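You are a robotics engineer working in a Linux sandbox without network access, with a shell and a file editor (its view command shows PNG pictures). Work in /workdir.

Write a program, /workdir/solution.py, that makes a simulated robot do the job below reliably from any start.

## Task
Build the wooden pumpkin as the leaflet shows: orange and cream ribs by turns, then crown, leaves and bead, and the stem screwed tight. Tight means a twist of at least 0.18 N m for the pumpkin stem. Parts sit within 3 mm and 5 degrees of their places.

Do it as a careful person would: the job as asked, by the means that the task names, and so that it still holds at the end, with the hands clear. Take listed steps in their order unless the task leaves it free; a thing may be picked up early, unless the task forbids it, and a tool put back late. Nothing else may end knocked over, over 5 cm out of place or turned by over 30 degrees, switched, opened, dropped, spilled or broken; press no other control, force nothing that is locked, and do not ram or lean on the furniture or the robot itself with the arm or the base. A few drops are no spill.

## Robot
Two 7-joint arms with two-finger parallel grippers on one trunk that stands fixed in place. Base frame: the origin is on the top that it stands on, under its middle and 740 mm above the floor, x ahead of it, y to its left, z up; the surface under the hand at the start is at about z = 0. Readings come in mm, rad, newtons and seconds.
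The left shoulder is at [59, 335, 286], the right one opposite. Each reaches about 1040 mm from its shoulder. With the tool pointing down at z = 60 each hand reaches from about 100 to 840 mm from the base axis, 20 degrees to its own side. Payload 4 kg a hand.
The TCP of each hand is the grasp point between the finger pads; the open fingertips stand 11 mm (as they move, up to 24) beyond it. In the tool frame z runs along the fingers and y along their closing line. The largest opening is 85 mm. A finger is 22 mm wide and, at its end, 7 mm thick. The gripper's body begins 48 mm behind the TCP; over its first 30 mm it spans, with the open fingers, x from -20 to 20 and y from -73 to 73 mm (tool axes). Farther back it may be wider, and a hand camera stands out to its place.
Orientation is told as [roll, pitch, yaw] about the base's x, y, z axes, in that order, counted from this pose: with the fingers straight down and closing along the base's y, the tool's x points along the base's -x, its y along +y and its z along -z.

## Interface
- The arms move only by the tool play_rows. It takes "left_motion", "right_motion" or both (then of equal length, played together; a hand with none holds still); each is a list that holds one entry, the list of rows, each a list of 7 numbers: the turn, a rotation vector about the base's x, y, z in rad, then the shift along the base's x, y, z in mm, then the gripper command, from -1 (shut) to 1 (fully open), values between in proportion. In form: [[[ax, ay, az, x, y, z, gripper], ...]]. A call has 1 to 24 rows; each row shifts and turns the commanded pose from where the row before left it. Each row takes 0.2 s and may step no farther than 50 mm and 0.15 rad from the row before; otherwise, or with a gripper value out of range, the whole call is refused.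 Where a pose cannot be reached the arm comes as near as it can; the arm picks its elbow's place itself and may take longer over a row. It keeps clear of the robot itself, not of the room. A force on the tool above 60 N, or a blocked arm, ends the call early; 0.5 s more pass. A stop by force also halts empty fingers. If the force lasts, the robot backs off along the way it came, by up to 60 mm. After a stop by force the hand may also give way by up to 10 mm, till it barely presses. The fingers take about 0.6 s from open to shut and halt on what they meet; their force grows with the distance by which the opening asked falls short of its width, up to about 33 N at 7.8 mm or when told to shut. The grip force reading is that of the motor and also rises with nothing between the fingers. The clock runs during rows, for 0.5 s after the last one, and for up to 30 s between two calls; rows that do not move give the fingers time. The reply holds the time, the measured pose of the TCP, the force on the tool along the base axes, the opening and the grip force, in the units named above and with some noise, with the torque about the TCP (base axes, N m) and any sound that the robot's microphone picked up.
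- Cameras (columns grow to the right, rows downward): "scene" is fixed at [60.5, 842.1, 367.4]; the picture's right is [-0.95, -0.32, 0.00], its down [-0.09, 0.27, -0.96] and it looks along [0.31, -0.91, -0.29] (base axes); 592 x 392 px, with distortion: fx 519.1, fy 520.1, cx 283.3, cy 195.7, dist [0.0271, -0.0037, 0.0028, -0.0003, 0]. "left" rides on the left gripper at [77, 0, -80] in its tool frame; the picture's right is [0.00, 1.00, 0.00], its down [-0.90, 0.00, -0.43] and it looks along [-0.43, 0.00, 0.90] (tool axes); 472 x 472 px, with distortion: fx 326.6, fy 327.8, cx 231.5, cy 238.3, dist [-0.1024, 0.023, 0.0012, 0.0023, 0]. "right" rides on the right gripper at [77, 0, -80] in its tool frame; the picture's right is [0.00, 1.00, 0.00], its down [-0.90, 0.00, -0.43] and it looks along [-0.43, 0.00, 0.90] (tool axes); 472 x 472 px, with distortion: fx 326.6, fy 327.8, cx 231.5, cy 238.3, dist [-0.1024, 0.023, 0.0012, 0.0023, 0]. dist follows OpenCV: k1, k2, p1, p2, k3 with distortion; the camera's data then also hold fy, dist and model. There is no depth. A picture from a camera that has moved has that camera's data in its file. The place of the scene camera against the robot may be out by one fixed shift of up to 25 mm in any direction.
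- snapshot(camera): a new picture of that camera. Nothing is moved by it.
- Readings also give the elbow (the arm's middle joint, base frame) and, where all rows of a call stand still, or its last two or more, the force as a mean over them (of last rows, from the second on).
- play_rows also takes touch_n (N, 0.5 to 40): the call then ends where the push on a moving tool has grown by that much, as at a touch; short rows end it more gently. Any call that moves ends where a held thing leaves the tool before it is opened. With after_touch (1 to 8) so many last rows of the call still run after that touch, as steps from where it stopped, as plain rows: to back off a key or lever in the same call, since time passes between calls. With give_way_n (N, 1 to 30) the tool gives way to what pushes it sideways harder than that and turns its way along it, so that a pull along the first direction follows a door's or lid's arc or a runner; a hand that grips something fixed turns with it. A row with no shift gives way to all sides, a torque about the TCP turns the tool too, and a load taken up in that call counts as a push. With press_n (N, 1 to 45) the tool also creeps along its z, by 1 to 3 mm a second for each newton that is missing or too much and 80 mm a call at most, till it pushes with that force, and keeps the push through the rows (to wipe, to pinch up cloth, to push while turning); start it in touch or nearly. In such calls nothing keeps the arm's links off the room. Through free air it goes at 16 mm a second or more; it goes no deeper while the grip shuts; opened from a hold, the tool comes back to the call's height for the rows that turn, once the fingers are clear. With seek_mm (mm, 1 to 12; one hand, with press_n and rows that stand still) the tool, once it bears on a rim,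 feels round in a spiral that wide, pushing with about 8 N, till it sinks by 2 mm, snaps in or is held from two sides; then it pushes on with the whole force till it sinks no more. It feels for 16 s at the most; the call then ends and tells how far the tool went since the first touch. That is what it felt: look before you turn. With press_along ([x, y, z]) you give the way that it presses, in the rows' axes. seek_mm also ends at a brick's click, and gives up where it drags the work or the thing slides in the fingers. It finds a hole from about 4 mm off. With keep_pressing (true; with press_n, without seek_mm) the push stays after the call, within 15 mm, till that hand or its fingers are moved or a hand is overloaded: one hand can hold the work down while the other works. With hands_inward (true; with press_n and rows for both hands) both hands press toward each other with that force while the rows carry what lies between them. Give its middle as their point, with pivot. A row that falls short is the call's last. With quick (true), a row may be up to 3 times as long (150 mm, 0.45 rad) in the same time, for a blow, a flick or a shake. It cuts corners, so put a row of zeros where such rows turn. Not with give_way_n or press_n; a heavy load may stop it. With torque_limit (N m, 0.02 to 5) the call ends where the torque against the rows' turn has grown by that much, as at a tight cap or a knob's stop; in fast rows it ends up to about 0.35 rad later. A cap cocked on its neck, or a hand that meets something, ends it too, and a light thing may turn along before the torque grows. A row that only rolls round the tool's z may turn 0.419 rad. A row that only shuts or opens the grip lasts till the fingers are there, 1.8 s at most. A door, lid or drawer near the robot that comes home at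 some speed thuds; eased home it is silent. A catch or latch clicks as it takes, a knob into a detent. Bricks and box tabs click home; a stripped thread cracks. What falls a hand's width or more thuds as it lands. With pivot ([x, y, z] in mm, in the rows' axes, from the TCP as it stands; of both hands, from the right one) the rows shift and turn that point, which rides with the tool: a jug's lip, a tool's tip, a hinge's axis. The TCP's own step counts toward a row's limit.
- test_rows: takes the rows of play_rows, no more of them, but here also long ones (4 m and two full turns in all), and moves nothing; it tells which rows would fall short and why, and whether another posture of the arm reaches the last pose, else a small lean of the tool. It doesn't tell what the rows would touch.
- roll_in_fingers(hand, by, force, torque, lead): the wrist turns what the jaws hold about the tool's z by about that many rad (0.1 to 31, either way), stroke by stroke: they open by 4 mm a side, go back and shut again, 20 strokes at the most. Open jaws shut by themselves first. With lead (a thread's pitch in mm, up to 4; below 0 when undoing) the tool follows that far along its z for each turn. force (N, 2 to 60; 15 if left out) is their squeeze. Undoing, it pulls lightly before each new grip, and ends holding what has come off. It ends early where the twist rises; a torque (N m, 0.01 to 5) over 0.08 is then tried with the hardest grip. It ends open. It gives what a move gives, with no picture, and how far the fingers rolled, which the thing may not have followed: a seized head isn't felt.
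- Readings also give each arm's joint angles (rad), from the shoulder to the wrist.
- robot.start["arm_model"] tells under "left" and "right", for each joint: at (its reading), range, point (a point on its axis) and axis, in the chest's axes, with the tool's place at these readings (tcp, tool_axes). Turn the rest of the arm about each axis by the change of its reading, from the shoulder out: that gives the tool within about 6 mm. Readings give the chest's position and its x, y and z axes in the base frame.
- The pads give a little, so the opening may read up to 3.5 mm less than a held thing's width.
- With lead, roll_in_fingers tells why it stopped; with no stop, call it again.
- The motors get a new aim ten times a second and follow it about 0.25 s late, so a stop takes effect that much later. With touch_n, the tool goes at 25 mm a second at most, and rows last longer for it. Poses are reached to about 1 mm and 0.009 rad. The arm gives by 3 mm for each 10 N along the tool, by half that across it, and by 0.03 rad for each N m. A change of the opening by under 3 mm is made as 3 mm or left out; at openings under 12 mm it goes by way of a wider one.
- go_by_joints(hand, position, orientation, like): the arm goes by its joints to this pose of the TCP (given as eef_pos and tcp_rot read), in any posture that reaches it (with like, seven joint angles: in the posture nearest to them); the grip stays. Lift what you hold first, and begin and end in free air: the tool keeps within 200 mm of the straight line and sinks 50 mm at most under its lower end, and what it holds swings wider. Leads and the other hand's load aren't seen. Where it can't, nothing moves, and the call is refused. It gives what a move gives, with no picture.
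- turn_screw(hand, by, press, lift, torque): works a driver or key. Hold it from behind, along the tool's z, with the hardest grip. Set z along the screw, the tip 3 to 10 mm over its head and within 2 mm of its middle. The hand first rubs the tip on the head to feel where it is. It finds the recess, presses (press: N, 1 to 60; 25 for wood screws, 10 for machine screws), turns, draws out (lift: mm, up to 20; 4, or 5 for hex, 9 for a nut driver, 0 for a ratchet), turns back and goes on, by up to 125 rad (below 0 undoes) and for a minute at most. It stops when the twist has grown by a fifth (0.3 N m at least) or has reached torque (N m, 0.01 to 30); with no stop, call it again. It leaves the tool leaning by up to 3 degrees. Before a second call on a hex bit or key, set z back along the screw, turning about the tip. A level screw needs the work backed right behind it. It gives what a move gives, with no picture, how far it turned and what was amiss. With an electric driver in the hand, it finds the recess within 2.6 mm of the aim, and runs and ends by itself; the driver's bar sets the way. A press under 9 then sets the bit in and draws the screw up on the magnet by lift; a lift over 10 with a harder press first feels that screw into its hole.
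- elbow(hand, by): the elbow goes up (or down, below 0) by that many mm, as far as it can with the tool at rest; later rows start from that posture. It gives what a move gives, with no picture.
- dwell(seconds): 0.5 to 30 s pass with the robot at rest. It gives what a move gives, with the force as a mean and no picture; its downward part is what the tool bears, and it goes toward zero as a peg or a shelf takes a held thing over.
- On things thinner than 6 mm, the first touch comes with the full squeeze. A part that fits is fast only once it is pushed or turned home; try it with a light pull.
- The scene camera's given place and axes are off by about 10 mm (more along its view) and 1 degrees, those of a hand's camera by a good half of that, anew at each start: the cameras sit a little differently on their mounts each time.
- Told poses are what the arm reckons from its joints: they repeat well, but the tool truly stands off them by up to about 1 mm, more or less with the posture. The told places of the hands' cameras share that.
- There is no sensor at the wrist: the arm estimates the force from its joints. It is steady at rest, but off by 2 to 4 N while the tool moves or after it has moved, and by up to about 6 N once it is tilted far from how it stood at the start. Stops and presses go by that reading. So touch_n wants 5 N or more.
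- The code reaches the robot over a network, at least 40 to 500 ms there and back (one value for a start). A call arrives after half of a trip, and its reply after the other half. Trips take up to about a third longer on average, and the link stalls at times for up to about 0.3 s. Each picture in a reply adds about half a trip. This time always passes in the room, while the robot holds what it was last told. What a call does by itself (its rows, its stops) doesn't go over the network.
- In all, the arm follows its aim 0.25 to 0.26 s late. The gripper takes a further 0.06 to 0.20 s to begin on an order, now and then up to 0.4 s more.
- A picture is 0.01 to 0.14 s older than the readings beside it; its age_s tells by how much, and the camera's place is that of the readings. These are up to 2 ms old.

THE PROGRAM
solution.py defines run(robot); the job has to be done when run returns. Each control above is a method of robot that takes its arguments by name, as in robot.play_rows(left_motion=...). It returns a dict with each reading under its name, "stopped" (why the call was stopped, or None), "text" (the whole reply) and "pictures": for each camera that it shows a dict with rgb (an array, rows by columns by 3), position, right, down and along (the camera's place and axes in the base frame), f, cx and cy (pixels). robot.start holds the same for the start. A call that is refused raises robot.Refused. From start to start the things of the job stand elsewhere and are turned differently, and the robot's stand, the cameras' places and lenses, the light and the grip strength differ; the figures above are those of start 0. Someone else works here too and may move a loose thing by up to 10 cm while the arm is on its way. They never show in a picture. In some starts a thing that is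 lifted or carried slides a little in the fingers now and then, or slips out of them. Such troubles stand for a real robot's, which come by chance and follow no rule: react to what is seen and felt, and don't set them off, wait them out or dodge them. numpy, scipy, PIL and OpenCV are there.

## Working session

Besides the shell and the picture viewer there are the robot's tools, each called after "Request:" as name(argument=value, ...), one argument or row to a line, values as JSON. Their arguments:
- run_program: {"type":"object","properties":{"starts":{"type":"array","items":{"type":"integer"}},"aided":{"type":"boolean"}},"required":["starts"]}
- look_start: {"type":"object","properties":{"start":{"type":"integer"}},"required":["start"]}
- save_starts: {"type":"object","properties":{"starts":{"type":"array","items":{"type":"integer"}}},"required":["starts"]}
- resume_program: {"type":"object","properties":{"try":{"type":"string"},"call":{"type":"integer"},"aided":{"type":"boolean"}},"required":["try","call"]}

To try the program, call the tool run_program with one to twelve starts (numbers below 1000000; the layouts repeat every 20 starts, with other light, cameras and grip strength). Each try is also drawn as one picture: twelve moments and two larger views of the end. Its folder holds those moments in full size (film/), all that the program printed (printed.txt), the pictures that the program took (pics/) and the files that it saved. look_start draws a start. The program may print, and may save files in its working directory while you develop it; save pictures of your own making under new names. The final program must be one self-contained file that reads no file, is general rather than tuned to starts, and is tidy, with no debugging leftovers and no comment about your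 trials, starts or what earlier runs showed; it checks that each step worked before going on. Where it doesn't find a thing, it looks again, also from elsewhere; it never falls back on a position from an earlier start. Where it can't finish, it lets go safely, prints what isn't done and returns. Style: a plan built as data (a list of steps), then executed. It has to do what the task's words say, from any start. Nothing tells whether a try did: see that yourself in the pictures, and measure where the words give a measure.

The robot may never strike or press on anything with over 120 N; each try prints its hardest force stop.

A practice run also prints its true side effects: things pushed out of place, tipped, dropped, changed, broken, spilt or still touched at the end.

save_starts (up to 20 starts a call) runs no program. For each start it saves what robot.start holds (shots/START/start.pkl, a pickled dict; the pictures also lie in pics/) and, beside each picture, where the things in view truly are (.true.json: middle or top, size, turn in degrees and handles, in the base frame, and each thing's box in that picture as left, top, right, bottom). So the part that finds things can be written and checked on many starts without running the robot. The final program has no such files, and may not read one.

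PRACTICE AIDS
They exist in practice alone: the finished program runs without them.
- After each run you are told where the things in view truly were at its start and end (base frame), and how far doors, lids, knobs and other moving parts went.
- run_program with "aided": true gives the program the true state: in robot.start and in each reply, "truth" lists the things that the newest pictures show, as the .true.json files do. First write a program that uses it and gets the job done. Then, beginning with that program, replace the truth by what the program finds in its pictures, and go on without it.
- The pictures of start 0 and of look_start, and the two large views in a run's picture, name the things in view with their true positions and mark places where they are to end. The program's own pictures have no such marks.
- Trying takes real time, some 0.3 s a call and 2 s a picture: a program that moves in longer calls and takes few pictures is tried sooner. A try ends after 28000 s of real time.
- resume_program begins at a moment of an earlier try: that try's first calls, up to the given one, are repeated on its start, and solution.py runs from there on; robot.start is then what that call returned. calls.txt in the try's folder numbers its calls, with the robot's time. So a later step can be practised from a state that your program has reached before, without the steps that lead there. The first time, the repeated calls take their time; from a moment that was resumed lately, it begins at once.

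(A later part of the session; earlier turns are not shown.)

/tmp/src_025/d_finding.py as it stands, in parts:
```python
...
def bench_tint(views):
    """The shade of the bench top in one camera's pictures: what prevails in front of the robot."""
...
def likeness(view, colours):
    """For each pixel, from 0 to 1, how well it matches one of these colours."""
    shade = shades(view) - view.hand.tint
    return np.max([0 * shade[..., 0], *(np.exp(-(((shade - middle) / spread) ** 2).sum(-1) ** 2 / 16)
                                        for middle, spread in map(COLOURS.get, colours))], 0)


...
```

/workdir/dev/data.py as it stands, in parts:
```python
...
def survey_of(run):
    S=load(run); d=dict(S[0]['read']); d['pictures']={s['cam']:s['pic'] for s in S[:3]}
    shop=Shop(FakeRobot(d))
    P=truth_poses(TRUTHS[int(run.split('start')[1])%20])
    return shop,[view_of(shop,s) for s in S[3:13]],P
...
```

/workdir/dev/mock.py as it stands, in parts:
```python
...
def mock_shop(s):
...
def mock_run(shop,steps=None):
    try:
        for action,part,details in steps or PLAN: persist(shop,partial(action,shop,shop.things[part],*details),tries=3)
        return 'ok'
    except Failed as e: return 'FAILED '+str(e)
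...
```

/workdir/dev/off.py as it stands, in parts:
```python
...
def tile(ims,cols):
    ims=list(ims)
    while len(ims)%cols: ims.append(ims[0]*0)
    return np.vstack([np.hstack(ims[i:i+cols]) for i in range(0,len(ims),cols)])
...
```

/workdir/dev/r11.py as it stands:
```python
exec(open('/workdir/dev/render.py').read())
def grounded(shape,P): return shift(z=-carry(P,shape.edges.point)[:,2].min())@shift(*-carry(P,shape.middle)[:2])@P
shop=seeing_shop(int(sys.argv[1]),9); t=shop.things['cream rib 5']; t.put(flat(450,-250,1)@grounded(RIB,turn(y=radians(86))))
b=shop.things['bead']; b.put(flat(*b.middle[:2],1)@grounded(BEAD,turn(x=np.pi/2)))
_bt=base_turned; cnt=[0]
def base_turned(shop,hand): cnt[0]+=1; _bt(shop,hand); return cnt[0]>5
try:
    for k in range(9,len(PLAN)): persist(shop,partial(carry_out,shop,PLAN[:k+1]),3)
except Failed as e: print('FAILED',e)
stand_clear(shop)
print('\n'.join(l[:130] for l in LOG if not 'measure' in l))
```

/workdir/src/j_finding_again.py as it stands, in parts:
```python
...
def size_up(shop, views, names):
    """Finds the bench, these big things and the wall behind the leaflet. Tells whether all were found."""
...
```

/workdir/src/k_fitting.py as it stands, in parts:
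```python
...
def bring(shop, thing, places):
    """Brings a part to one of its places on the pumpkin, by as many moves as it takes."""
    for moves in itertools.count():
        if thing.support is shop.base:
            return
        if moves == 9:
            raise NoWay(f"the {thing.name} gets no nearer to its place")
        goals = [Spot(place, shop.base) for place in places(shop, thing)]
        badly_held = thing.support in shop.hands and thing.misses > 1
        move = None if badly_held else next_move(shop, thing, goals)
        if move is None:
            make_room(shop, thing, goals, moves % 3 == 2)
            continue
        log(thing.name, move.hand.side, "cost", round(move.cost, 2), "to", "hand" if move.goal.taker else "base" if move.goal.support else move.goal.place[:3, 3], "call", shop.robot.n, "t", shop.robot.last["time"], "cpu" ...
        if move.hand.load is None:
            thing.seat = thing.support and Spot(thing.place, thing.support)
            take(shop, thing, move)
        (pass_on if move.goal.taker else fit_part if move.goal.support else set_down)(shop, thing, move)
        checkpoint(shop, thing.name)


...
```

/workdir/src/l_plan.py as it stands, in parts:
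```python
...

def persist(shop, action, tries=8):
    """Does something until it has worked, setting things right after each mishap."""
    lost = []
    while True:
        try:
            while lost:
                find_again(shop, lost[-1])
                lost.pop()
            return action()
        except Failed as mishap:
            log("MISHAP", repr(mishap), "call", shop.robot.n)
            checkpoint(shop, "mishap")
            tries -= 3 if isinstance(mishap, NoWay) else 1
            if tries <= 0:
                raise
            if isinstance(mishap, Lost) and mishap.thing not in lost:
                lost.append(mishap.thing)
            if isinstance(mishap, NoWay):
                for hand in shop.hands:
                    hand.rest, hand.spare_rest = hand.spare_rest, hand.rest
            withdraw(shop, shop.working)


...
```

```bash
cd /workdir && export OMP_NUM_THREADS=1 && sed -i 's/tries=3)/tries=8)/' dev/mock.py && sed -i 's/if moves == 9:/if moves == 12:/' src/k_fitting.py && (timeout 500 python dev/mock.py 6 6 > /tmp/m1.txt 2>&1 &) ; cat dev/mock2.py; timeout 500 python dev/r11.py 4 2>&1 | tail -15; cat /tmp/m1.txt
```

```text
# fallen ribs (rocker, flat, anywhere) -> can the planner finish?
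__name__='x'; exec(open('/workdir/dev/mock.py').read())
ROCKER=turn(y=radians(86)); ROCKER=shift(z=-carry(ROCKER,RIB.edges.point)[:,2].min())@shift(*-carry(ROCKER,RIB.middle)[:2])@ROCKER
mode=sys.argv[1]
for s in map(int,sys.argv[2:]):
  rng=np.random.default_rng(s)
  for rep in range(3):
    LOG.clear(); shop=mock_shop(s); n=int(rng.integers(0,10)); names=[st.part for st in PLAN[:10]]
    for k,nm in enumerate(names[:n]): shop.things[nm].put(turn(z=((2*k+(k>4))%10)*SLOT_ANGLE),shop.base); shop.things[nm].seat=Spot(shop.things[nm].place,shop.base)
    t=shop.things[names[n]]; a,b=t.middle,shop.base.middle
    while True:
        p=a+(b-a)*rng.uniform()+rng.normal(size=3)*80; P=flat(*p[:2],rng.uniform(0,7))@(ROCKER if mode=='r' else RIB_LYING[rng.integers(2)])
        pts=carry(P,RIB.points)
        if shop.room.distance(pts,shop.room.placed([t])+shop.room.fixed,30).min()>1: break
    t.put(P); t0=time.time(); d=shop.room.distance(pts,shop.room.placed([t])+shop.room.fixed,90).min()
    res=mock_run(shop,[PLAN[n]]); print(s,n,p[:2].round(),'gap',round(d),res,round(time.time()-t0),'s |',brief(),flush=True)
   stroke 4.19 [226.13  15.79 242.83] 23 0 0
   stroke 2.09 [226.13  15.79 242.83] 23 0 0
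   stroke 0.0 [226.13  15.79 242.83] 23 0 0
   stroke -0.21 [226.13  15.79 242.83] 23 0 0
      base turned? 0.44 456 0.0 [-1.59 -0.61 -5.63]
   stroke -0.42 [226.13  15.79 242.83] 23 0 0
      base turned? 0.45 490 0.0 [-1.82 -0.03 -5.25]
   stroke -0.63 [226.13  15.79 242.83] 23 0 0
      base turned? 0.48 496 -0.1 [-1.66  0.43 -3.66]
   stroke -0.84 [226.13  15.79 242.83] 23 0 0
      base turned? 0.47 491 -0.0 [-1.59  0.45 -4.04]
   stroke -1.05 [226.13  15.79 242.83] 23 0 0
      base turned? 0.46 489 -0.0 [-1.33  1.07 -5.92]
   stroke -1.26 [226.13  15.79 242.83] 23 0 0
      base turned? 0.45 465 -0.0 [-1.02  1.39 -5.83]
```

```bash
cd /workdir && export OMP_NUM_THREADS=1 && cat /tmp/m1.txt; cat > dev/mock3.py <<'EOF'
__name__='x'; exec(open('/workdir/dev/mock.py').read())
T0=time.time()
def log(*a):
    l=' '.join(map(str,a))
    if ' cost ' in l or l.startswith(('MISHAP','NOTE')): print(round(time.time()-T0),l[:110],flush=True)
shop=mock_shop(int(sys.argv[1])); print(mock_run(shop))
EOF
timeout 300 python dev/mock3.py 6 2>&1 | tail -30
```

```text
1 orange rib 1 left cost 0.6 to base call 0 t 0 cpu 1
1 orange rib 2 left cost 0.76 to base call 0 t 20.2 cpu 1
1 orange rib 3 right cost 0.93 to base call 0 t 41.400000000000006 cpu 1
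1 orange rib 4 right cost 0.27 to base call 0 t 65.69999999999999 cpu 2
1 orange rib 5 right cost 0.29 to base call 0 t 87.5 cpu 2
2 cream rib 1 right cost 2.81 to base call 0 t 108.7 cpu 2
2 cream rib 2 right cost 2.47 to base call 0 t 132.5 cpu 3
3 cream rib 3 right cost 2.21 to base call 0 t 151.90000000000003 cpu 3
3 cream rib 4 right cost 2.19 to base call 0 t 173.10000000000005 cpu 3
3 cream rib 5 right cost 2.52 to base call 0 t 198.70000000000007 cpu 4
4 crown right cost 0.79 to base call 0 t 228.3000000000001 cpu 4
5 large leaf right cost 18.83 to base call 0 t 251.60000000000014 cpu 5
45 MISHAP NoWay('the right hand has no clear way') call 0
46 large leaf right cost 18.84 to [ 500. -300.    0.] call 0 t 252.50000000000014 cpu 46
89 MISHAP NoWay('the right hand has no clear way') call 0
93 NOTE drag large leaf left press 5.99 [-35.   -60.62   0.  ] call 0
93 large leaf left cost 0.85 to base call 0 t 276.0000000000001 cpu 92
93 small leaf right cost 6.88 to base call 0 t 293.7000000000001 cpu 92
112 NOTE drag bead left press 4.12 [ 27.18 101.42   0.  ] call 0
112 bead left cost 5.76 to base call 0 t 343.00000000000006 cpu 111
112 stem right cost 12.51 to [ 500. -300.    0.] call 0 t 360.70000000000005 cpu 111
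113 stem right cost 0.28 to base call 0 t 393.40000000000003 cpu 112
ok
```

```bash
cd /workdir && cat /tmp/m1.txt; cat dev/r11.py; cat dev/drop.py dev/some.py
```

```text
6 ok 116 s sim 509 | o1L0.6 o2L0.76 o3R0.93 o4R0.27 o5R0.29 c1R2.81 c2R2.47 c3R2.21 c4R2.19 c5R2.52 crownR0.79 largeR18.83 <MISHAP NoWay('the right hand has no clear way') call 0> largeR18.84>[ 500. -300.    0.] <MISHAP NoWay('the right hand has no clear way') call 0> <NOTE drag large left press 5.96 [-35.   -60.62   0.  ] call 0> largeL0.85 smallR6.88 <NOTE drag bead left press 6.58 [17.5  30.31  0.  ] call 0> beadL5.89 stemR12.51>[ 500. -300.    0.] stemR0.28
exec(open('/workdir/dev/render.py').read())
def grounded(shape,P): return shift(z=-carry(P,shape.edges.point)[:,2].min())@shift(*-carry(P,shape.middle)[:2])@P
shop=seeing_shop(int(sys.argv[1]),9); t=shop.things['cream rib 5']; t.put(flat(450,-250,1)@grounded(RIB,turn(y=radians(86))))
b=shop.things['bead']; b.put(flat(*b.middle[:2],1)@grounded(BEAD,turn(x=np.pi/2)))
_bt=base_turned; cnt=[0]
def base_turned(shop,hand): cnt[0]+=1; _bt(shop,hand); return cnt[0]>5
try:
    for k in range(9,len(PLAN)): persist(shop,partial(carry_out,shop,PLAN[:k+1]),3)
except Failed as e: print('FAILED',e)
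stand_clear(shop)
print('\n'.join(l[:130] for l in LOG if not 'measure' in l))


# ---- dev only: drops parts on purpose, short plan
_follow, _dropped = Hand.follow, {}
_rng = np.random.default_rng()
def follow(self, way):
    thing = self.load
    if thing and _dropped.get(thing.name, 0) < DROP_TIMES.get(thing.name, 1) and self.robot.may_drop:
        line = np.vstack([joint_line(a, b, 0.05) for a, b in zip(way, way[1:])])
        if len(line) > 8:
            k = int(_rng.integers(1, len(line) - 4)); _dropped[thing.name] = _dropped.get(thing.name, 0) + 1
            keep = lambda l: [l[0], *l[1:-1:4], l[-1]]
            _follow(self, keep(line[:k + 1]))
            log("NOTE DROP", thing.name, thing.middle, "call", self.robot.n)
            self.opening = self.width + 14; _follow(self, keep(line[k:k + 5])); self.grip(0)
            return None
    return _follow(self, way)
Hand.follow = follow
Spy.may_drop = True
DROP_TIMES = {}

DROP_TIMES = {f"{c} rib {n}": int(_rng.random() < 0.4) for c in ("orange", "cream") for n in range(1, 6)}
```

```bash
cd /workdir && sed -i 's/def persist(shop, action, tries=8):/def persist(shop, action, tries=12):/' src/l_plan.py && sh dev/build.sh dev/spy.py dev/drop.py dev/some.py && python -c "import ast;ast.parse(open('solution.py').read())" && rm -rf /tmp/src_026 && cp -r src /tmp/src_026 && cat dev/sum.py
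```

```text
import sys,re,glob
for run in sys.argv[1:]:
  for d in sorted(glob.glob(f'/workdir/runs/{run}*')):
    L=open(d+'/log.txt').read().split('\n'); out=[]; cur=None
    for l in L:
        m=re.match(r'(\w[\w ]*?) (left|right) cost (\S+) to (.*) call (\d+) t (\S+)',l)
        if m: out.append(f"\n  {m[1].replace('orange rib ','o').replace('cream rib ','c')} {m[2][0]} c{m[3]} {'' if m[4]=='base' else m[4]} @{m[5]}:"); continue
        m=re.match(r'\s+sink to (\S+) \[(.*?)\] .* (True|False)',l)
        if m: v=m[2].split(); out.append(f" ({float(v[0]):.1f},{float(v[1]):.1f},{float(v[2]):.1f})"); continue
        if l.startswith(('MISHAP','NOTE')) or l.startswith('STOPPED') or 'MOVED' in l or 'SOUND' in l or 'STOPPED' in l or 'seek' in l: out.append(' | '+re.sub(r'play_rows STOPPED: stopped in row \d+ \(\w+ hand\):|; the commanded.*|array|\s(?=\s)','',l.strip())[:110]) if 'torque grew' not in l else None
        if l.startswith('   sits'): out.append(' sits'+re.sub(r'^   sits [a-z ]+?( \d)? (\d\.\d+) .*',r'\2',l))
    print(d.split('/')[-1],''.join(out))
```

Request:
run_program(
  starts=[206,202,207,213,217,200],
  aided=true,
)

```text
start 206: the program ran to its end; ended at 129 s after 75 calls; force stops 1, the hardest at 64 N; side effects: none; picture: runs/026_start206/film.png
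truly, at the start (base frame, mm): pumpkin base middle [377.0, -98.0, 92.0], turned -37.0 degrees; orange rib middle [167.0, -134.0, 69.0], turned 0.0 degrees; orange rib middle [167.0, -92.0, 69.0], turned 0.0 degrees; orange rib middle [167.0, -50.0, 69.0], turned 0.0 degrees; orange rib middle [167.0, -8.0, 69.0], turned 0.0 degrees; orange rib middle [167.0, 34.0, 69.0], turned 0.0 degrees; cream rib middle [633.0, -134.0, 69.0], turned 180.0 degrees; cream rib middle [633.0, -92.0, 69.0], turned 180.0 degrees; cream rib middle [633.0, -50.0, 69.0], turned 180.0 degrees; cream rib middle [633.0, -8.0, 69.0], turned 180.0 degrees; cream rib middle [633.0, 34.0, 69.0], turned 180.0 degrees; crown disc middle [109.0, 168.0, 6.0], turned 111.0 degrees; large leaf middle [1.0, -114.0, 4.0], turned -166.0 degrees; small leaf middle [813.0, -240.0, 4.0], turned 142.0 degrees; wooden bead middle [757.0, 72.0, 7.0], turned -78.0 degrees; pumpkin stem middle [892.0, -31.0, 12.0], turned -38.0 degrees
truly, at the end (base frame, mm): pumpkin base middle [377.0, -98.0, 92.0], turned -37.0 degrees; orange rib middle [167.0, -134.0, 69.0], turned 0.0 degrees; orange rib middle [167.0, -92.0, 69.0], turned 0.0 degrees; orange rib middle [167.0, -50.0, 69.0], turned 0.0 degrees; orange rib middle [167.0, -8.0, 69.0], turned 0.0 degrees; orange rib middle [167.0, 34.0, 69.0], turned 0.0 degrees; cream rib middle [633.0, -134.0, 69.0], turned 180.0 degrees; cream rib middle [633.0, -92.0, 69.0], turned 180.0 degrees; cream rib middle [633.0, -50.0, 69.0], turned 180.0 degrees; cream rib middle [633.0, -8.0, 69.0], turned 180.0 degrees; cream rib middle [633.0, 34.0, 69.0], turned 180.0 degrees; crown disc middle [109.0, 168.0, 6.0], turned 111.0 degrees; large leaf middle [1.0,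 -114.0, 4.0], turned -166.0 degrees; small leaf middle [813.0, -240.0, 4.0], turned 142.0 degrees; wooden bead middle [757.0, 72.0, 7.0], turned -78.0 degrees; pumpkin stem middle [892.0, -31.0, 12.0], turned -38.0 degrees
Stopped: stopped in row 3 (left hand): the arm was blocked (forearm on something outside); the commanded pose is now the measured one. Not done: bring orange rib 1, bring orange rib 2, bring orange rib 3, bring orange rib 4, bring orange rib 5, bring cream rib 1, bring cream rib 2, bring cream rib 3, bring cream rib 4, bring cream rib 5, bring crown, bring large leaf, straighten large leaf, bring small leaf, straighten small leaf, bring bead, bring stem, tighten stem

start 202: the program ran to its end; ended at 1527 s after 880 calls; force stops 0; side effects: none; picture: runs/026_start202/film.png
truly, at the start (base frame, mm): pumpkin base middle [358.0, 114.0, 92.0], turned 7.0 degrees; orange rib middle [216.0, 283.0, 69.0], turned -90.0 degrees; orange rib middle [258.0, 283.0, 69.0], turned -90.0 degrees; orange rib middle [300.0, 283.0, 69.0], turned -90.0 degrees; orange rib middle [342.0, 283.0, 69.0], turned -90.0 degrees; orange rib middle [384.0, 283.0, 69.0], turned -90.0 degrees; cream rib middle [216.0, -183.0, 69.0], turned 90.0 degrees; cream rib middle [258.0, -183.0, 69.0], turned 90.0 degrees; cream rib middle [300.0, -183.0, 69.0], turned 90.0 degrees; cream rib middle [342.0, -183.0, 69.0], turned 90.0 degrees; cream rib middle [384.0, -183.0, 69.0], turned 90.0 degrees; large leaf middle [386.0, 417.0, 4.0], turned -120.0 degrees; small leaf middle [224.0, -383.0, 4.0], turned 34.0 degrees; wooden bead middle [241.0, -305.0, 7.0], turned 165.0 degrees; pumpkin stem middle [407.0, -345.0, 12.0], turned 85.0 degrees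; leaflet middle [623.0, -74.0, 133.0], turned -88.0 degrees
truly, at the end (base frame, mm): pumpkin base middle [358.0, 114.0, 92.0], turned 5.0 degrees; orange rib middle [315.0, 76.0, 79.0], turned -139.0 degrees; orange rib middle [380.0, 61.0, 79.0], turned -67.0 degrees; orange rib middle [415.0, 119.0, 79.0], turned 5.0 degrees; orange rib middle [371.0, 169.0, 79.0], turned 77.0 degrees; orange rib middle [309.0, 143.0, 79.0], turned 149.0 degrees; cream rib middle [336.0, 166.0, 79.0], turned 113.0 degrees; cream rib middle [407.0, 85.0, 79.0], turned -30.0 degrees; cream rib middle [345.0, 58.0, 79.0], turned -103.0 degrees; cream rib middle [301.0, 109.0, 79.0], turned -175.0 degrees; cream rib middle [401.0, 151.0, 79.0], turned 41.0 degrees; crown disc middle [357.0, 114.0, 140.0], turned -51.0 degrees; large leaf middle [335.0, 101.0, 150.0], turned -151.0 degrees; small leaf middle [375.0, 108.0, 158.0], turned -20.0 degrees; wooden bead middle [357.0, 114.0, 169.0], turned -179.0 degrees; pumpkin stem middle [358.0, 114.0, 198.0], turned -6.0 degrees

start 207: the program ran to its end; ended at 2020 s after 1086 calls; force stops 0; side effects: none; picture: runs/026_start207/film.png
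truly, at the start (base frame, mm): pumpkin base middle [258.0, -360.0, 92.0], turned 146.0 degrees; orange rib middle [165.0, -142.0, 69.0], turned -45.0 degrees; orange rib middle [195.0, -113.0, 69.0], turned -45.0 degrees; orange rib middle [224.0, -83.0, 69.0], turned -45.0 degrees; orange rib middle [254.0, -53.0, 69.0], turned -45.0 degrees; orange rib middle [284.0, -24.0, 69.0], turned -45.0 degrees; cream rib middle [494.0, -471.0, 69.0], turned 135.0 degrees; cream rib middle [524.0, -442.0, 69.0], turned 135.0 degrees; cream rib middle [553.0, -412.0, 69.0], turned 135.0 degrees; cream rib middle [583.0, -382.0, 69.0], turned 135.0 degrees; cream rib middle [613.0, -353.0, 69.0], turned 135.0 degrees; crown disc middle [-50.0, -176.0, 6.0], turned 94.0 degrees; small leaf middle [481.0, -678.0, 4.0], turned -79.0 degrees; wooden bead middle [717.0, -542.0, 7.0], turned 45.0 degrees; pumpkin stem middle [773.0, -450.0, 12.0], turned 158.0 degrees; leaflet middle [511.0, -18.0, 133.0], turned -53.0 degrees
truly, at the end (base frame, mm): pumpkin base middle [257.0, -360.0, 92.0], turned 142.0 degrees; orange rib middle [305.0, -329.0, 79.0], turned 34.0 degrees; orange rib middle [302.0, -396.0, 79.0], turned -38.0 degrees; orange rib middle [238.0, -414.0, 79.0], turned -110.0 degrees; orange rib middle [242.0, -305.0, 79.0], turned 105.0 degrees; orange rib middle [200.0, -358.0, 79.0], turned 178.0 degrees; cream rib middle [210.0, -392.0, 79.0], turned -146.0 degrees; cream rib middle [314.0, -363.0, 79.0], turned -2.0 degrees; cream rib middle [273.0, -415.0, 79.0], turned -74.0 degrees; cream rib middle [213.0, -325.0, 79.0], turned 142.0 degrees; cream rib middle [277.0, -307.0, 79.0], turned 70.0 degrees; crown disc middle [258.0, -361.0, 140.0],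 turned 75.0 degrees; large leaf middle [244.0, -384.0, 150.0], turned -122.0 degrees; small leaf middle [276.0, -358.0, 158.0], turned 10.0 degrees; wooden bead middle [258.0, -361.0, 169.0], turned -63.0 degrees; pumpkin stem middle [257.0, -360.0, 198.0], turned 61.0 degrees

start 213: the program ran to its end; ended at 1239 s after 593 calls; force stops 0; side effects: none; picture: runs/026_start213/film.png
truly, at the start (base frame, mm): pumpkin base middle [333.0, 344.0, 92.0], turned -54.0 degrees; orange rib middle [216.0, 532.0, 69.0], turned -90.0 degrees; orange rib middle [258.0, 532.0, 69.0], turned -90.0 degrees; orange rib middle [300.0, 532.0, 69.0], turned -90.0 degrees; orange rib middle [342.0, 532.0, 69.0], turned -90.0 degrees; orange rib middle [384.0, 532.0, 69.0], turned -90.0 degrees; cream rib middle [216.0, 67.0, 69.0], turned 90.0 degrees; cream rib middle [258.0, 67.0, 69.0], turned 90.0 degrees; cream rib middle [300.0, 67.0, 69.0], turned 90.0 degrees; cream rib middle [342.0, 67.0, 69.0], turned 90.0 degrees; cream rib middle [384.0, 67.0, 69.0], turned 90.0 degrees; crown disc middle [168.0, 713.0, 6.0], turned -146.0 degrees; large leaf middle [344.0, 667.0, 4.0], turned -123.0 degrees; small leaf middle [211.0, -125.0, 4.0], turned -99.0 degrees; wooden bead middle [279.0, -69.0, 7.0], turned 43.0 degrees; pumpkin stem middle [372.0, -192.0, 12.0], turned 152.0 degrees
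truly, at the end (base frame, mm): pumpkin base middle [320.0, 304.0, 92.0], turned -52.0 degrees; orange rib middle [322.0, 247.0, 79.0], turned -88.0 degrees; orange rib middle [375.0, 289.0, 79.0], turned -15.0 degrees; orange rib middle [352.0, 352.0, 79.0], turned 56.0 degrees; orange rib middle [266.0, 284.0, 79.0], turned -160.0 degrees; orange rib middle [285.0, 349.0, 79.0], turned 129.0 degrees; cream rib middle [216.0, 67.0, 69.0], turned 90.0 degrees; cream rib middle [258.0, 67.0, 69.0], turned 90.0 degrees; cream rib middle [300.0, 67.0, 69.0], turned 90.0 degrees; cream rib middle [409.0, -144.0, 3.0], turned 28.0 degrees; cream rib middle [355.0, 259.0, 79.0], turned -52.0 degrees; crown disc middle [168.0, 713.0, 6.0], turned -146.0 degrees; large leaf middle [344.0, 667.0, 4.0], turned -123.0 degrees; small leaf middle [211.0, -125.0, 4.0], turned -99.0 degrees; wooden bead middle [279.0, -69.0, 7.0], turned 43.0 degrees; pumpkin stem middle [372.0, -192.0, 12.0], turned 152.0 degrees
Stopped: the right hand has no clear way. Not done: bring cream rib 2, bring cream rib 3, bring cream rib 4, bring cream rib 5, bring crown, bring large leaf, straighten large leaf, bring small leaf, straighten small leaf, bring bead, bring stem, tighten stem

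start 217: the program ran to its end; ended at 3039 s after 1375 calls; force stops 0; side effects: none; picture: runs/026_start217/film.png
truly, at the start (base frame, mm): pumpkin base middle [400.0, 213.0, 92.0], turned 128.0 degrees; orange rib middle [494.0, 471.0, 69.0], turned -135.0 degrees; orange rib middle [524.0, 442.0, 69.0], turned -135.0 degrees; orange rib middle [553.0, 412.0, 69.0], turned -135.0 degrees; orange rib middle [583.0, 382.0, 69.0], turned -135.0 degrees; orange rib middle [613.0, 353.0, 69.0], turned -135.0 degrees; cream rib middle [165.0, 142.0, 69.0], turned 45.0 degrees; cream rib middle [195.0, 113.0, 69.0], turned 45.0 degrees; cream rib middle [224.0, 83.0, 69.0], turned 45.0 degrees; cream rib middle [254.0, 53.0, 69.0], turned 45.0 degrees; cream rib middle [284.0, 24.0, 69.0], turned 45.0 degrees; crown disc middle [377.0, 594.0, 6.0], turned 72.0 degrees; large leaf middle [660.0, 592.0, 4.0], turned -118.0 degrees; small leaf middle [55.0, 211.0, 4.0], turned 171.0 degrees; leaflet middle [526.0, 13.0, 133.0], turned -136.0 degrees
truly, at the end (base frame, mm): pumpkin base middle [400.0, 213.0, 92.0], turned 127.0 degrees; orange rib middle [432.0, 260.0, 79.0], turned 56.0 degrees; orange rib middle [402.0, 156.0, 79.0], turned -89.0 degrees; orange rib middle [346.0, 194.0, 79.0], turned -161.0 degrees; orange rib middle [455.0, 197.0, 79.0], turned -16.0 degrees; orange rib middle [366.0, 258.0, 79.0], turned 127.0 degrees; cream rib middle [368.0, 166.0, 79.0], turned -125.0 degrees; cream rib middle [346.0, 229.0, 79.0], turned 164.0 degrees; cream rib middle [435.0, 168.0, 79.0], turned -53.0 degrees; cream rib middle [398.0, 270.0, 79.0], turned 91.0 degrees; cream rib middle [454.0, 232.0, 79.0], turned 19.0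 degrees; crown disc middle [400.0, 213.0, 140.0], turned -132.0 degrees; large leaf middle [374.0, 209.0, 150.0], turned -172.0 degrees; small leaf middle [414.0, 200.0, 158.0], turned -43.0 degrees; wooden bead middle [400.0, 213.0, 169.0], turned -152.0 degrees; pumpkin stem middle [400.0, 213.0, 198.0], turned 77.0 degrees

start 200: the program ran to its end; ended at 2074 s after 1032 calls; force stops 0; side effects: none; picture: runs/026_start200/film.png
truly, at the start (base frame, mm): pumpkin base middle [251.0, -18.0, 92.0], turned 150.0 degrees; orange rib middle [258.0, 282.0, 69.0], turned -90.0 degrees; orange rib middle [300.0, 282.0, 69.0], turned -90.0 degrees; orange rib middle [342.0, 282.0, 69.0], turned -90.0 degrees; orange rib middle [384.0, 282.0, 69.0], turned -90.0 degrees; cream rib middle [216.0, -183.0, 69.0], turned 90.0 degrees; cream rib middle [258.0, -183.0, 69.0], turned 90.0 degrees; cream rib middle [300.0, -183.0, 69.0], turned 90.0 degrees; cream rib middle [342.0, -183.0, 69.0], turned 90.0 degrees; cream rib middle [384.0, -183.0, 69.0], turned 90.0 degrees; crown disc middle [521.0, 295.0, 6.0], turned -165.0 degrees; large leaf middle [394.0, 387.0, 4.0], turned -164.0 degrees; small leaf middle [345.0, -400.0, 4.0], turned -70.0 degrees; wooden bead middle [262.0, -276.0, 7.0], turned -12.0 degrees; pumpkin stem middle [400.0, -477.0, 12.0], turned -122.0 degrees; leaflet middle [625.0, -23.0, 133.0], turned -88.0 degrees
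truly, at the end (base frame, mm): pumpkin base middle [250.0, -18.0, 92.0], turned 150.0 degrees; orange rib middle [194.0, -24.0, 79.0], turned -174.0 degrees; orange rib middle [293.0, 20.0, 79.0], turned 42.0 degrees; orange rib middle [239.0, -74.0, 79.0], turned -102.0 degrees; orange rib middle [300.0, -45.0, 79.0], turned -27.0 degrees; orange rib middle [227.0, 34.0, 79.0], turned 114.0 degrees; cream rib middle [274.0, -70.0, 79.0], turned -66.0 degrees; cream rib middle [201.0, 11.0, 79.0], turned 150.0 degrees; cream rib middle [307.0, -12.0, 79.0], turned 6.0 degrees; cream rib middle [208.0, -56.0, 79.0], turned -138.0 degrees; crown disc middle [251.0, -18.0, 140.0], turned 132.0 degrees; large leaf middle [767.0, 345.0, 4.0], turned -126.0 degrees; small leaf middle [345.0, -400.0, 4.0], turned -70.0 degrees; wooden bead middle [262.0, -276.0, 7.0], turned -12.0 degrees; pumpkin stem middle [400.0, -477.0, 12.0], turned -122.0 degrees
Stopped: no hand has a way to bring the large leaf. Not done: bring large leaf, straighten large leaf, bring small leaf, straighten small leaf, bring bead, bring stem, tighten stem
```

```bash
cd /workdir; cat runs/026_start206/log.txt | cut -c1-220; tail -22 runs/026_start206/calls.txt | cut -c1-200
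```

```text
   guess leaflet 0.38 [-88.68 425.04 134.  ] -109
   guess base 0.86 [ 384.11 -100.     92.  ] 0
   guess orange rack 0.55 [166.71 -48.    66.85] 0
   guess cream rack 0.6 [637.76 -61.07  66.85] 180
   [38] play_rows STOPPED: stopped in row 8 (left hand): the arm was blocked (forearm on something outside); the commanded pose is now the measured one
MISHAP Failed('stopped in row 8 (left hand): the arm was blocked (forearm on something outside); the commanded pose is now the measured one') call 38
checkpoint 38 mishap t 74.2
   [41] play_rows STOPPED: stopped in row 3 (left hand): the arm was blocked (forearm on something outside); the commanded pose is now the measured one
MISHAP Failed('stopped in row 3 (left hand): the arm was blocked (forearm on something outside); the commanded pose is now the measured one') call 41
checkpoint 41 mishap t 79.5
   [44] play_rows STOPPED: stopped in row 3 (left hand): the arm was blocked (forearm on something outside); the commanded pose is now the measured one
MISHAP Failed('stopped in row 3 (left hand): the arm was blocked (forearm on something outside); the commanded pose is now the measured one') call 44
checkpoint 44 mishap t 84.6
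   [47] play_rows STOPPED: stopped in row 3 (left hand): the arm was blocked (forearm on something outside); the commanded pose is now the measured one
MISHAP Failed('stopped in row 3 (left hand): the arm was blocked (forearm on something outside); the commanded pose is now the measured one') call 47
checkpoint 47 mishap t 88.3
   [50] play_rows STOPPED: stopped in row 3 (left hand): the arm was blocked (forearm on something outside); the commanded pose is now the measured one
MISHAP Failed('stopped in row 3 (left hand): the arm was blocked (forearm on something outside); the commanded pose is now the measured one') call 50
checkpoint 50 mishap t 91.9
   [53] play_rows STOPPED: stopped in row 3 (left hand): the arm was blocked (forearm on something outside); the commanded pose is now the measured one
MISHAP Failed('stopped in row 3 (left hand): the arm was blocked (forearm on something outside); the commanded pose is now the measured one') call 53
checkpoint 53 mishap t 95.4
   [56] play_rows STOPPED: stopped in row 3 (left hand): the arm was blocked; the commanded pose is now the measured one
MISHAP Failed('stopped in row 3 (left hand): the arm was blocked; the commanded pose is now the measured one') call 56
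checkpoint 56 mishap t 99.0
   [59] play_rows STOPPED: stopped in row 4 (left hand): the arm was blocked (hand on something outside); the commanded pose is now the measured one
MISHAP Failed('stopped in row 4 (left hand): the arm was blocked (hand on something outside); the commanded pose is now the measured one') call 59
checkpoint 59 mishap t 102.8
   [60] play_rows STOPPED: stopped in row 6 (left hand): the arm was blocked (forearm on something outside); the commanded pose is now the measured one
   [62] play_rows STOPPED: stopped in row 3 (left hand): the arm was blocked; the commanded pose is now the measured one
MISHAP Failed('stopped in row 3 (left hand): the arm was blocked; the commanded pose is now the measured one') call 62
checkpoint 62 mishap t 107.0
   [65] play_rows STOPPED: stopped in row 4 (left hand): the arm was blocked (hand on something outside); the commanded pose is now the measured one
MISHAP Failed('stopped in row 4 (left hand): the arm was blocked (hand on something outside); the commanded pose is now the measured one') call 65
checkpoint 65 mishap t 110.8
   [66] play_rows STOPPED: stopped in row 3 (left hand): the arm was blocked (forearm on something outside); the commanded pose is now the measured one
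   [68] play_rows STOPPED: stopped in row 3 (left hand): the arm was blocked (forearm on something outside); the commanded pose is now the measured one
MISHAP Failed('stopped in row 3 (left hand): the arm was blocked (forearm on something outside); the commanded pose is now the measured one') call 68
checkpoint 68 mishap t 114.4
   [69] play_rows STOPPED: stopped in row 3 (left hand): the arm was blocked; the commanded pose is now the measured one
   [71] play_rows STOPPED: stopped in row 3 (left hand): the arm was blocked (forearm on something outside); the commanded pose is now the measured one
MISHAP Failed('stopped in row 3 (left hand): the arm was blocked (forearm on something outside); the commanded pose is now the measured one') call 71
checkpoint 71 mishap t 118.1
STOPPED stopped in row 3 (left hand): the arm was blocked (forearm on something outside); the commanded pose is now the measured one
   [73] play_rows STOPPED: stopped in row 4 (left hand): the force on the tool passed its limit at 64 N (the readings are from after the stop); the commanded pose is now the measured one
54 96.6 s play_rows
55 97.5 s play_rows
56 99.0 s play_rows
57 100.1 s play_rows
58 101.1 s play_rows
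59 102.8 s play_rows
60 104.7 s play_rows
61 105.6 s play_rows
62 107.0 s play_rows
63 108.2 s play_rows
64 109.1 s play_rows
65 110.8 s play_rows
66 112.1 s play_rows
67 113.0 s play_rows
68 114.4 s play_rows
69 115.7 s play_rows
70 116.7 s play_rows
71 118.1 s play_rows
72 119.4 s play_rows
73 121.2 s play_rows
74 124.1 s play_rows
75 128.5 s play_rows
```

View /workdir/runs/026_start206/film.png

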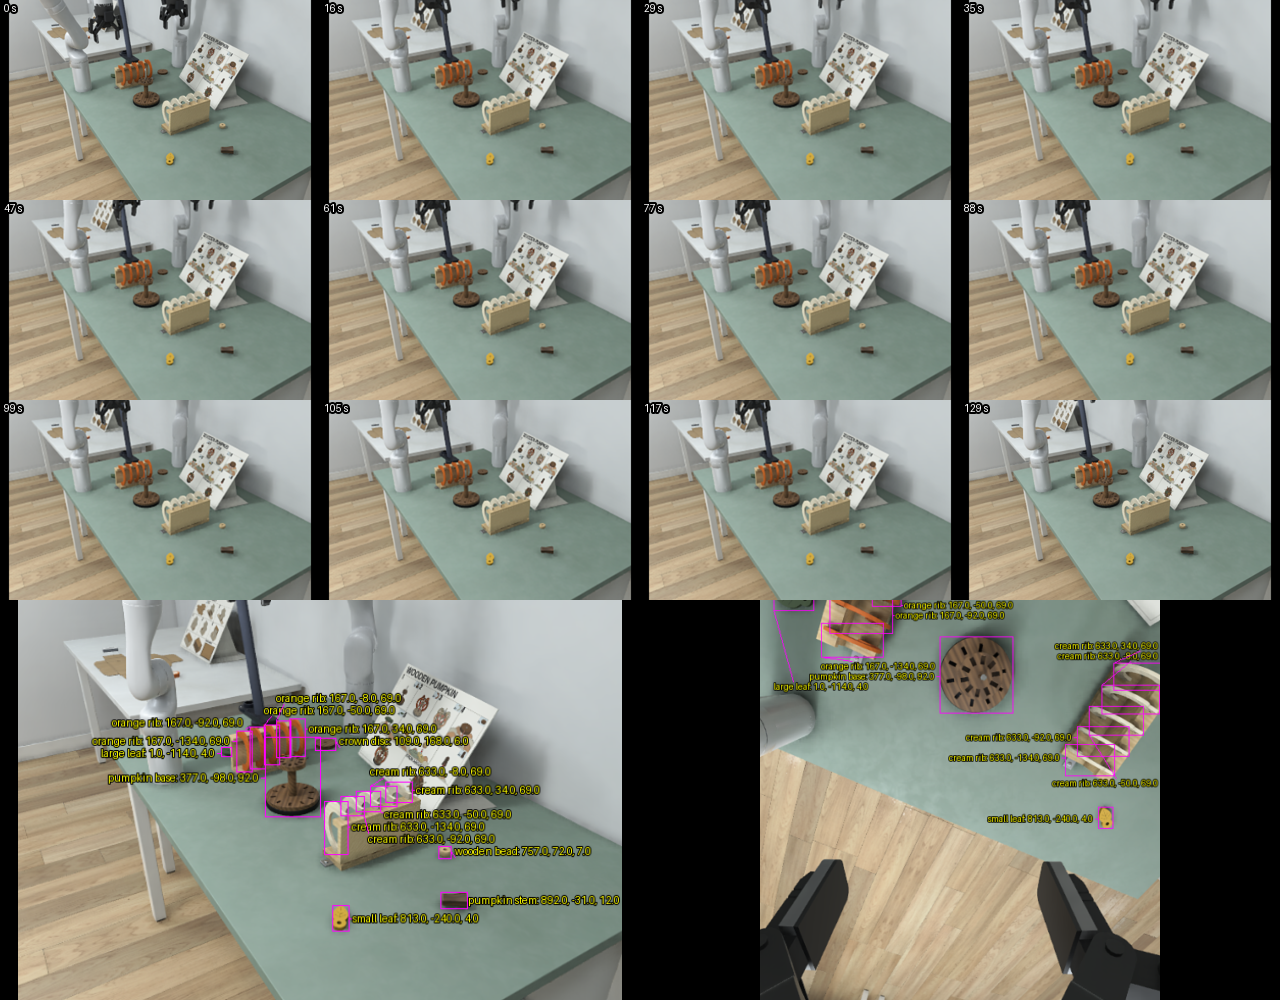

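```bash
cd /workdir && export OMP_NUM_THREADS=1 && grep -h "guess leaflet" runs/02[0-6]*/log.txt | awk '{print $3}' | sort | tr '\n' ' '; cat > dev/t1.py <<'EOF'
exec(open('/workdir/dev/data.py').read())
shop,views,P=survey_of(sys.argv[1])
for h in shop.hands: h.tint=bench_tint([v for v in views if v.hand is h]); print(h.tint)
ims=[]
for v in views:
    ims.append(np.ascontiguousarray(v.rgb[...,::-1]))
for v in views:
    p=likeness(v,['paper']); b=likeness(v,['bench']); ims.append(np.uint8(np.dstack([0*p,b,p])*255))
cv2.imwrite('/tmp/a.png',cv2.resize(tile(ims,5),None,fx=.6,fy=.6))
print(size_up(shop,views,['leaflet'])); print(shop.room.bench, shop.room.wall); print(P.get('leaflet'))
EOF
python dev/t1.py 026_start206
```

```text
0.35 0.36 0.36 0.36 0.36 0.37 0.37 0.37 0.37 0.37 0.37 0.38 0.39 0.39 0.4 0.4 0.41 0.41 0.41 0.41 0.42 0.42 0.42 0.42 0.43 0.43 0.44 0.44 0.44 0.44 0.44 0.44 0.44 0.44 0.44 0.45 0.45 0.45 0.45 0.45 0.45 0.45 0.46 0.46 0.46 0.46 0.46 0.46 0.46 0.46 0.46 0.46 0.46 0.47 0.47 0.47 0.47 0.47 0.48 0.48 0.48 0.48 0.48 0.49 0.49 0.49 0.49 0.5 0.5 0.5 0.5 0.51 0.51 0.52 0.52 0.52 0.52 0.52 0.52 0.53 0.53 0.53 0.53 0.54 0.54 0.54 0.54 0.54 0.55 0.55 0.55 0.55 0.55 0.55 0.56 0.56 0.57 0.57 0.57 0.57 0.57 0.57 0.57 0.57 0.58 0.58 0.58 0.58 0.59 0.6 0.61 0.61 0.61 0.61 0.62 [-0.13 -0.07  4.91]
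[-0.15 -0.08  4.87]
   guess leaflet 0.38 [-88.68 425.04 134.  ] -109
True
[[-304. -428.]
 [ 996. -428.]
 [ 996.  444.]
 [-304.  444.]] [  0.   -1.    0.  421.9]
None
```

View /tmp/a.png

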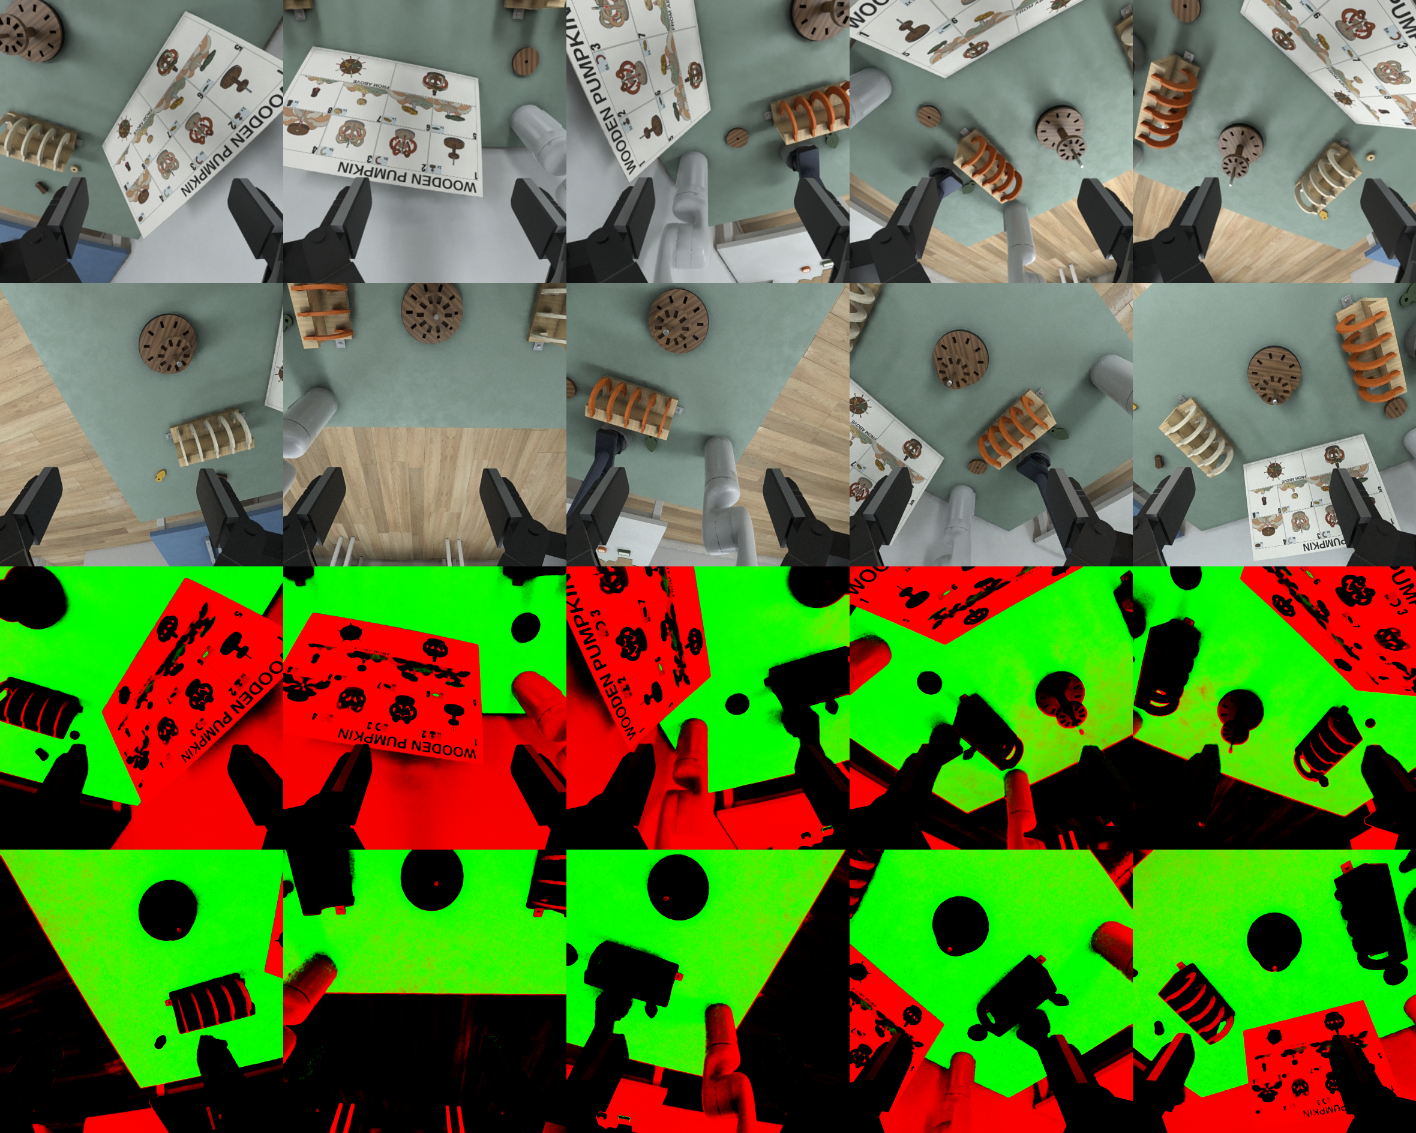

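```bash
cd /workdir && export OMP_NUM_THREADS=1 && cat dev/par.sh; cat dev/n2.py; ls runs | grep -E "^0(19|2[0-6])" | tr '\n' ' '; grep -n "def truth_poses" -A28 dev/off.py; df -h /workdir | tail -1
```

```text
export OMP_NUM_THREADS=1; (timeout 560 python $1 0 1 2 3 4 5 6 7 8 9 > /tmp/o1 2>&1 &  timeout 560 python $1 10 11 12 13 14 15 16 17 18 19 > /tmp/o2 2>&1; wait); cat /tmp/o1 /tmp/o2
exec(open('dev/data.py').read())
DBG=0
for i in map(int,sys.argv[1:]):
    run=RUNS[i]; shop,views,P=survey_of(run); T=shop.things
    for h in shop.hands: h.tint=bench_tint([v for v in views if v.hand is h])
    B=bench_outline(views); allowed=np.float32(depth_within(B,GRID)>15)
    u=P['orange rack'][:3,1] if 'orange rack' in P else -P['cream rack'][:3,1]; mid=P['cream rack'][:3,3]+P['cream rack'][:3,0]*290.5; v=np.cross((0,0,1),u)
    U=(B-mid[:2])@u[:2]; V=(B-mid[:2])@v[:2]
    known=[]; out=[]; t0=time.time()
    for n,shape,cols in [('leaflet',LEAFLET,('paper',)),('base',BASE,('walnut',)),('orange rack',FULL_RACK,('orange',)),('cream rack',FULL_RACK,('cream','beech'))]+[(n,T[n].shape,(T[n].colour,)) for n in ('crown','large leaf','small leaf','bead','stem')]:
        sc,p=likely_pose(views,shape,cols,T[n].restings[:1],known,allowed); known.append((shape,p))
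        d=(carry(p,shape.middle)-carry(P[n],shape.middle))[:2] if n in P else np.array([np.nan]*2); a=np.degrees(wrap(yaw_of(p)-yaw_of(P[n]))) if n in P and shape not in ROUND else 0
        out.append(f'{n[:3]} {sc:.2f} {norm(d):3.0f} {a:4.0f}')
    print(f'{run[9:]:3s}',np.sort(U)[2:].round(),'|'.join(out),round(time.time()-t0),flush=True)
019_start101 019_start104 019_start105 019_start106 019_start109 019_start110 019_start111 019_start112 019_start114 019_start116 019_start118 019_start119 020_start121 020_start124 020_start125 020_start126 020_start128 020_start129 020_start130 020_start131 020_start133 020_start136 020_start137 020_start139 021_start140 021_start142 021_start143 021_start147 021_start148 021_start153 022_start141 022_start144 022_start151 022_start152 022_start154 022_start155 022_start156 022_start158 022_start160 022_start163 022_start167 022_start168 023_start161 023_start164 023_start165 023_start166 023_start169 023_start170 023_start171 023_start172 023_start174 023_start177 023_start178 023_start179 024_start184 024_start188 024_start189 024_start192 024_start195 024_start199 025_start184 025_start188 025_start189 025_start192 025_start195 025_start199 026_start200 026_start202 026_start206 026_start207 026_start213 026_start217 /dev/vda        252G  8.8G   73G  11% /
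```

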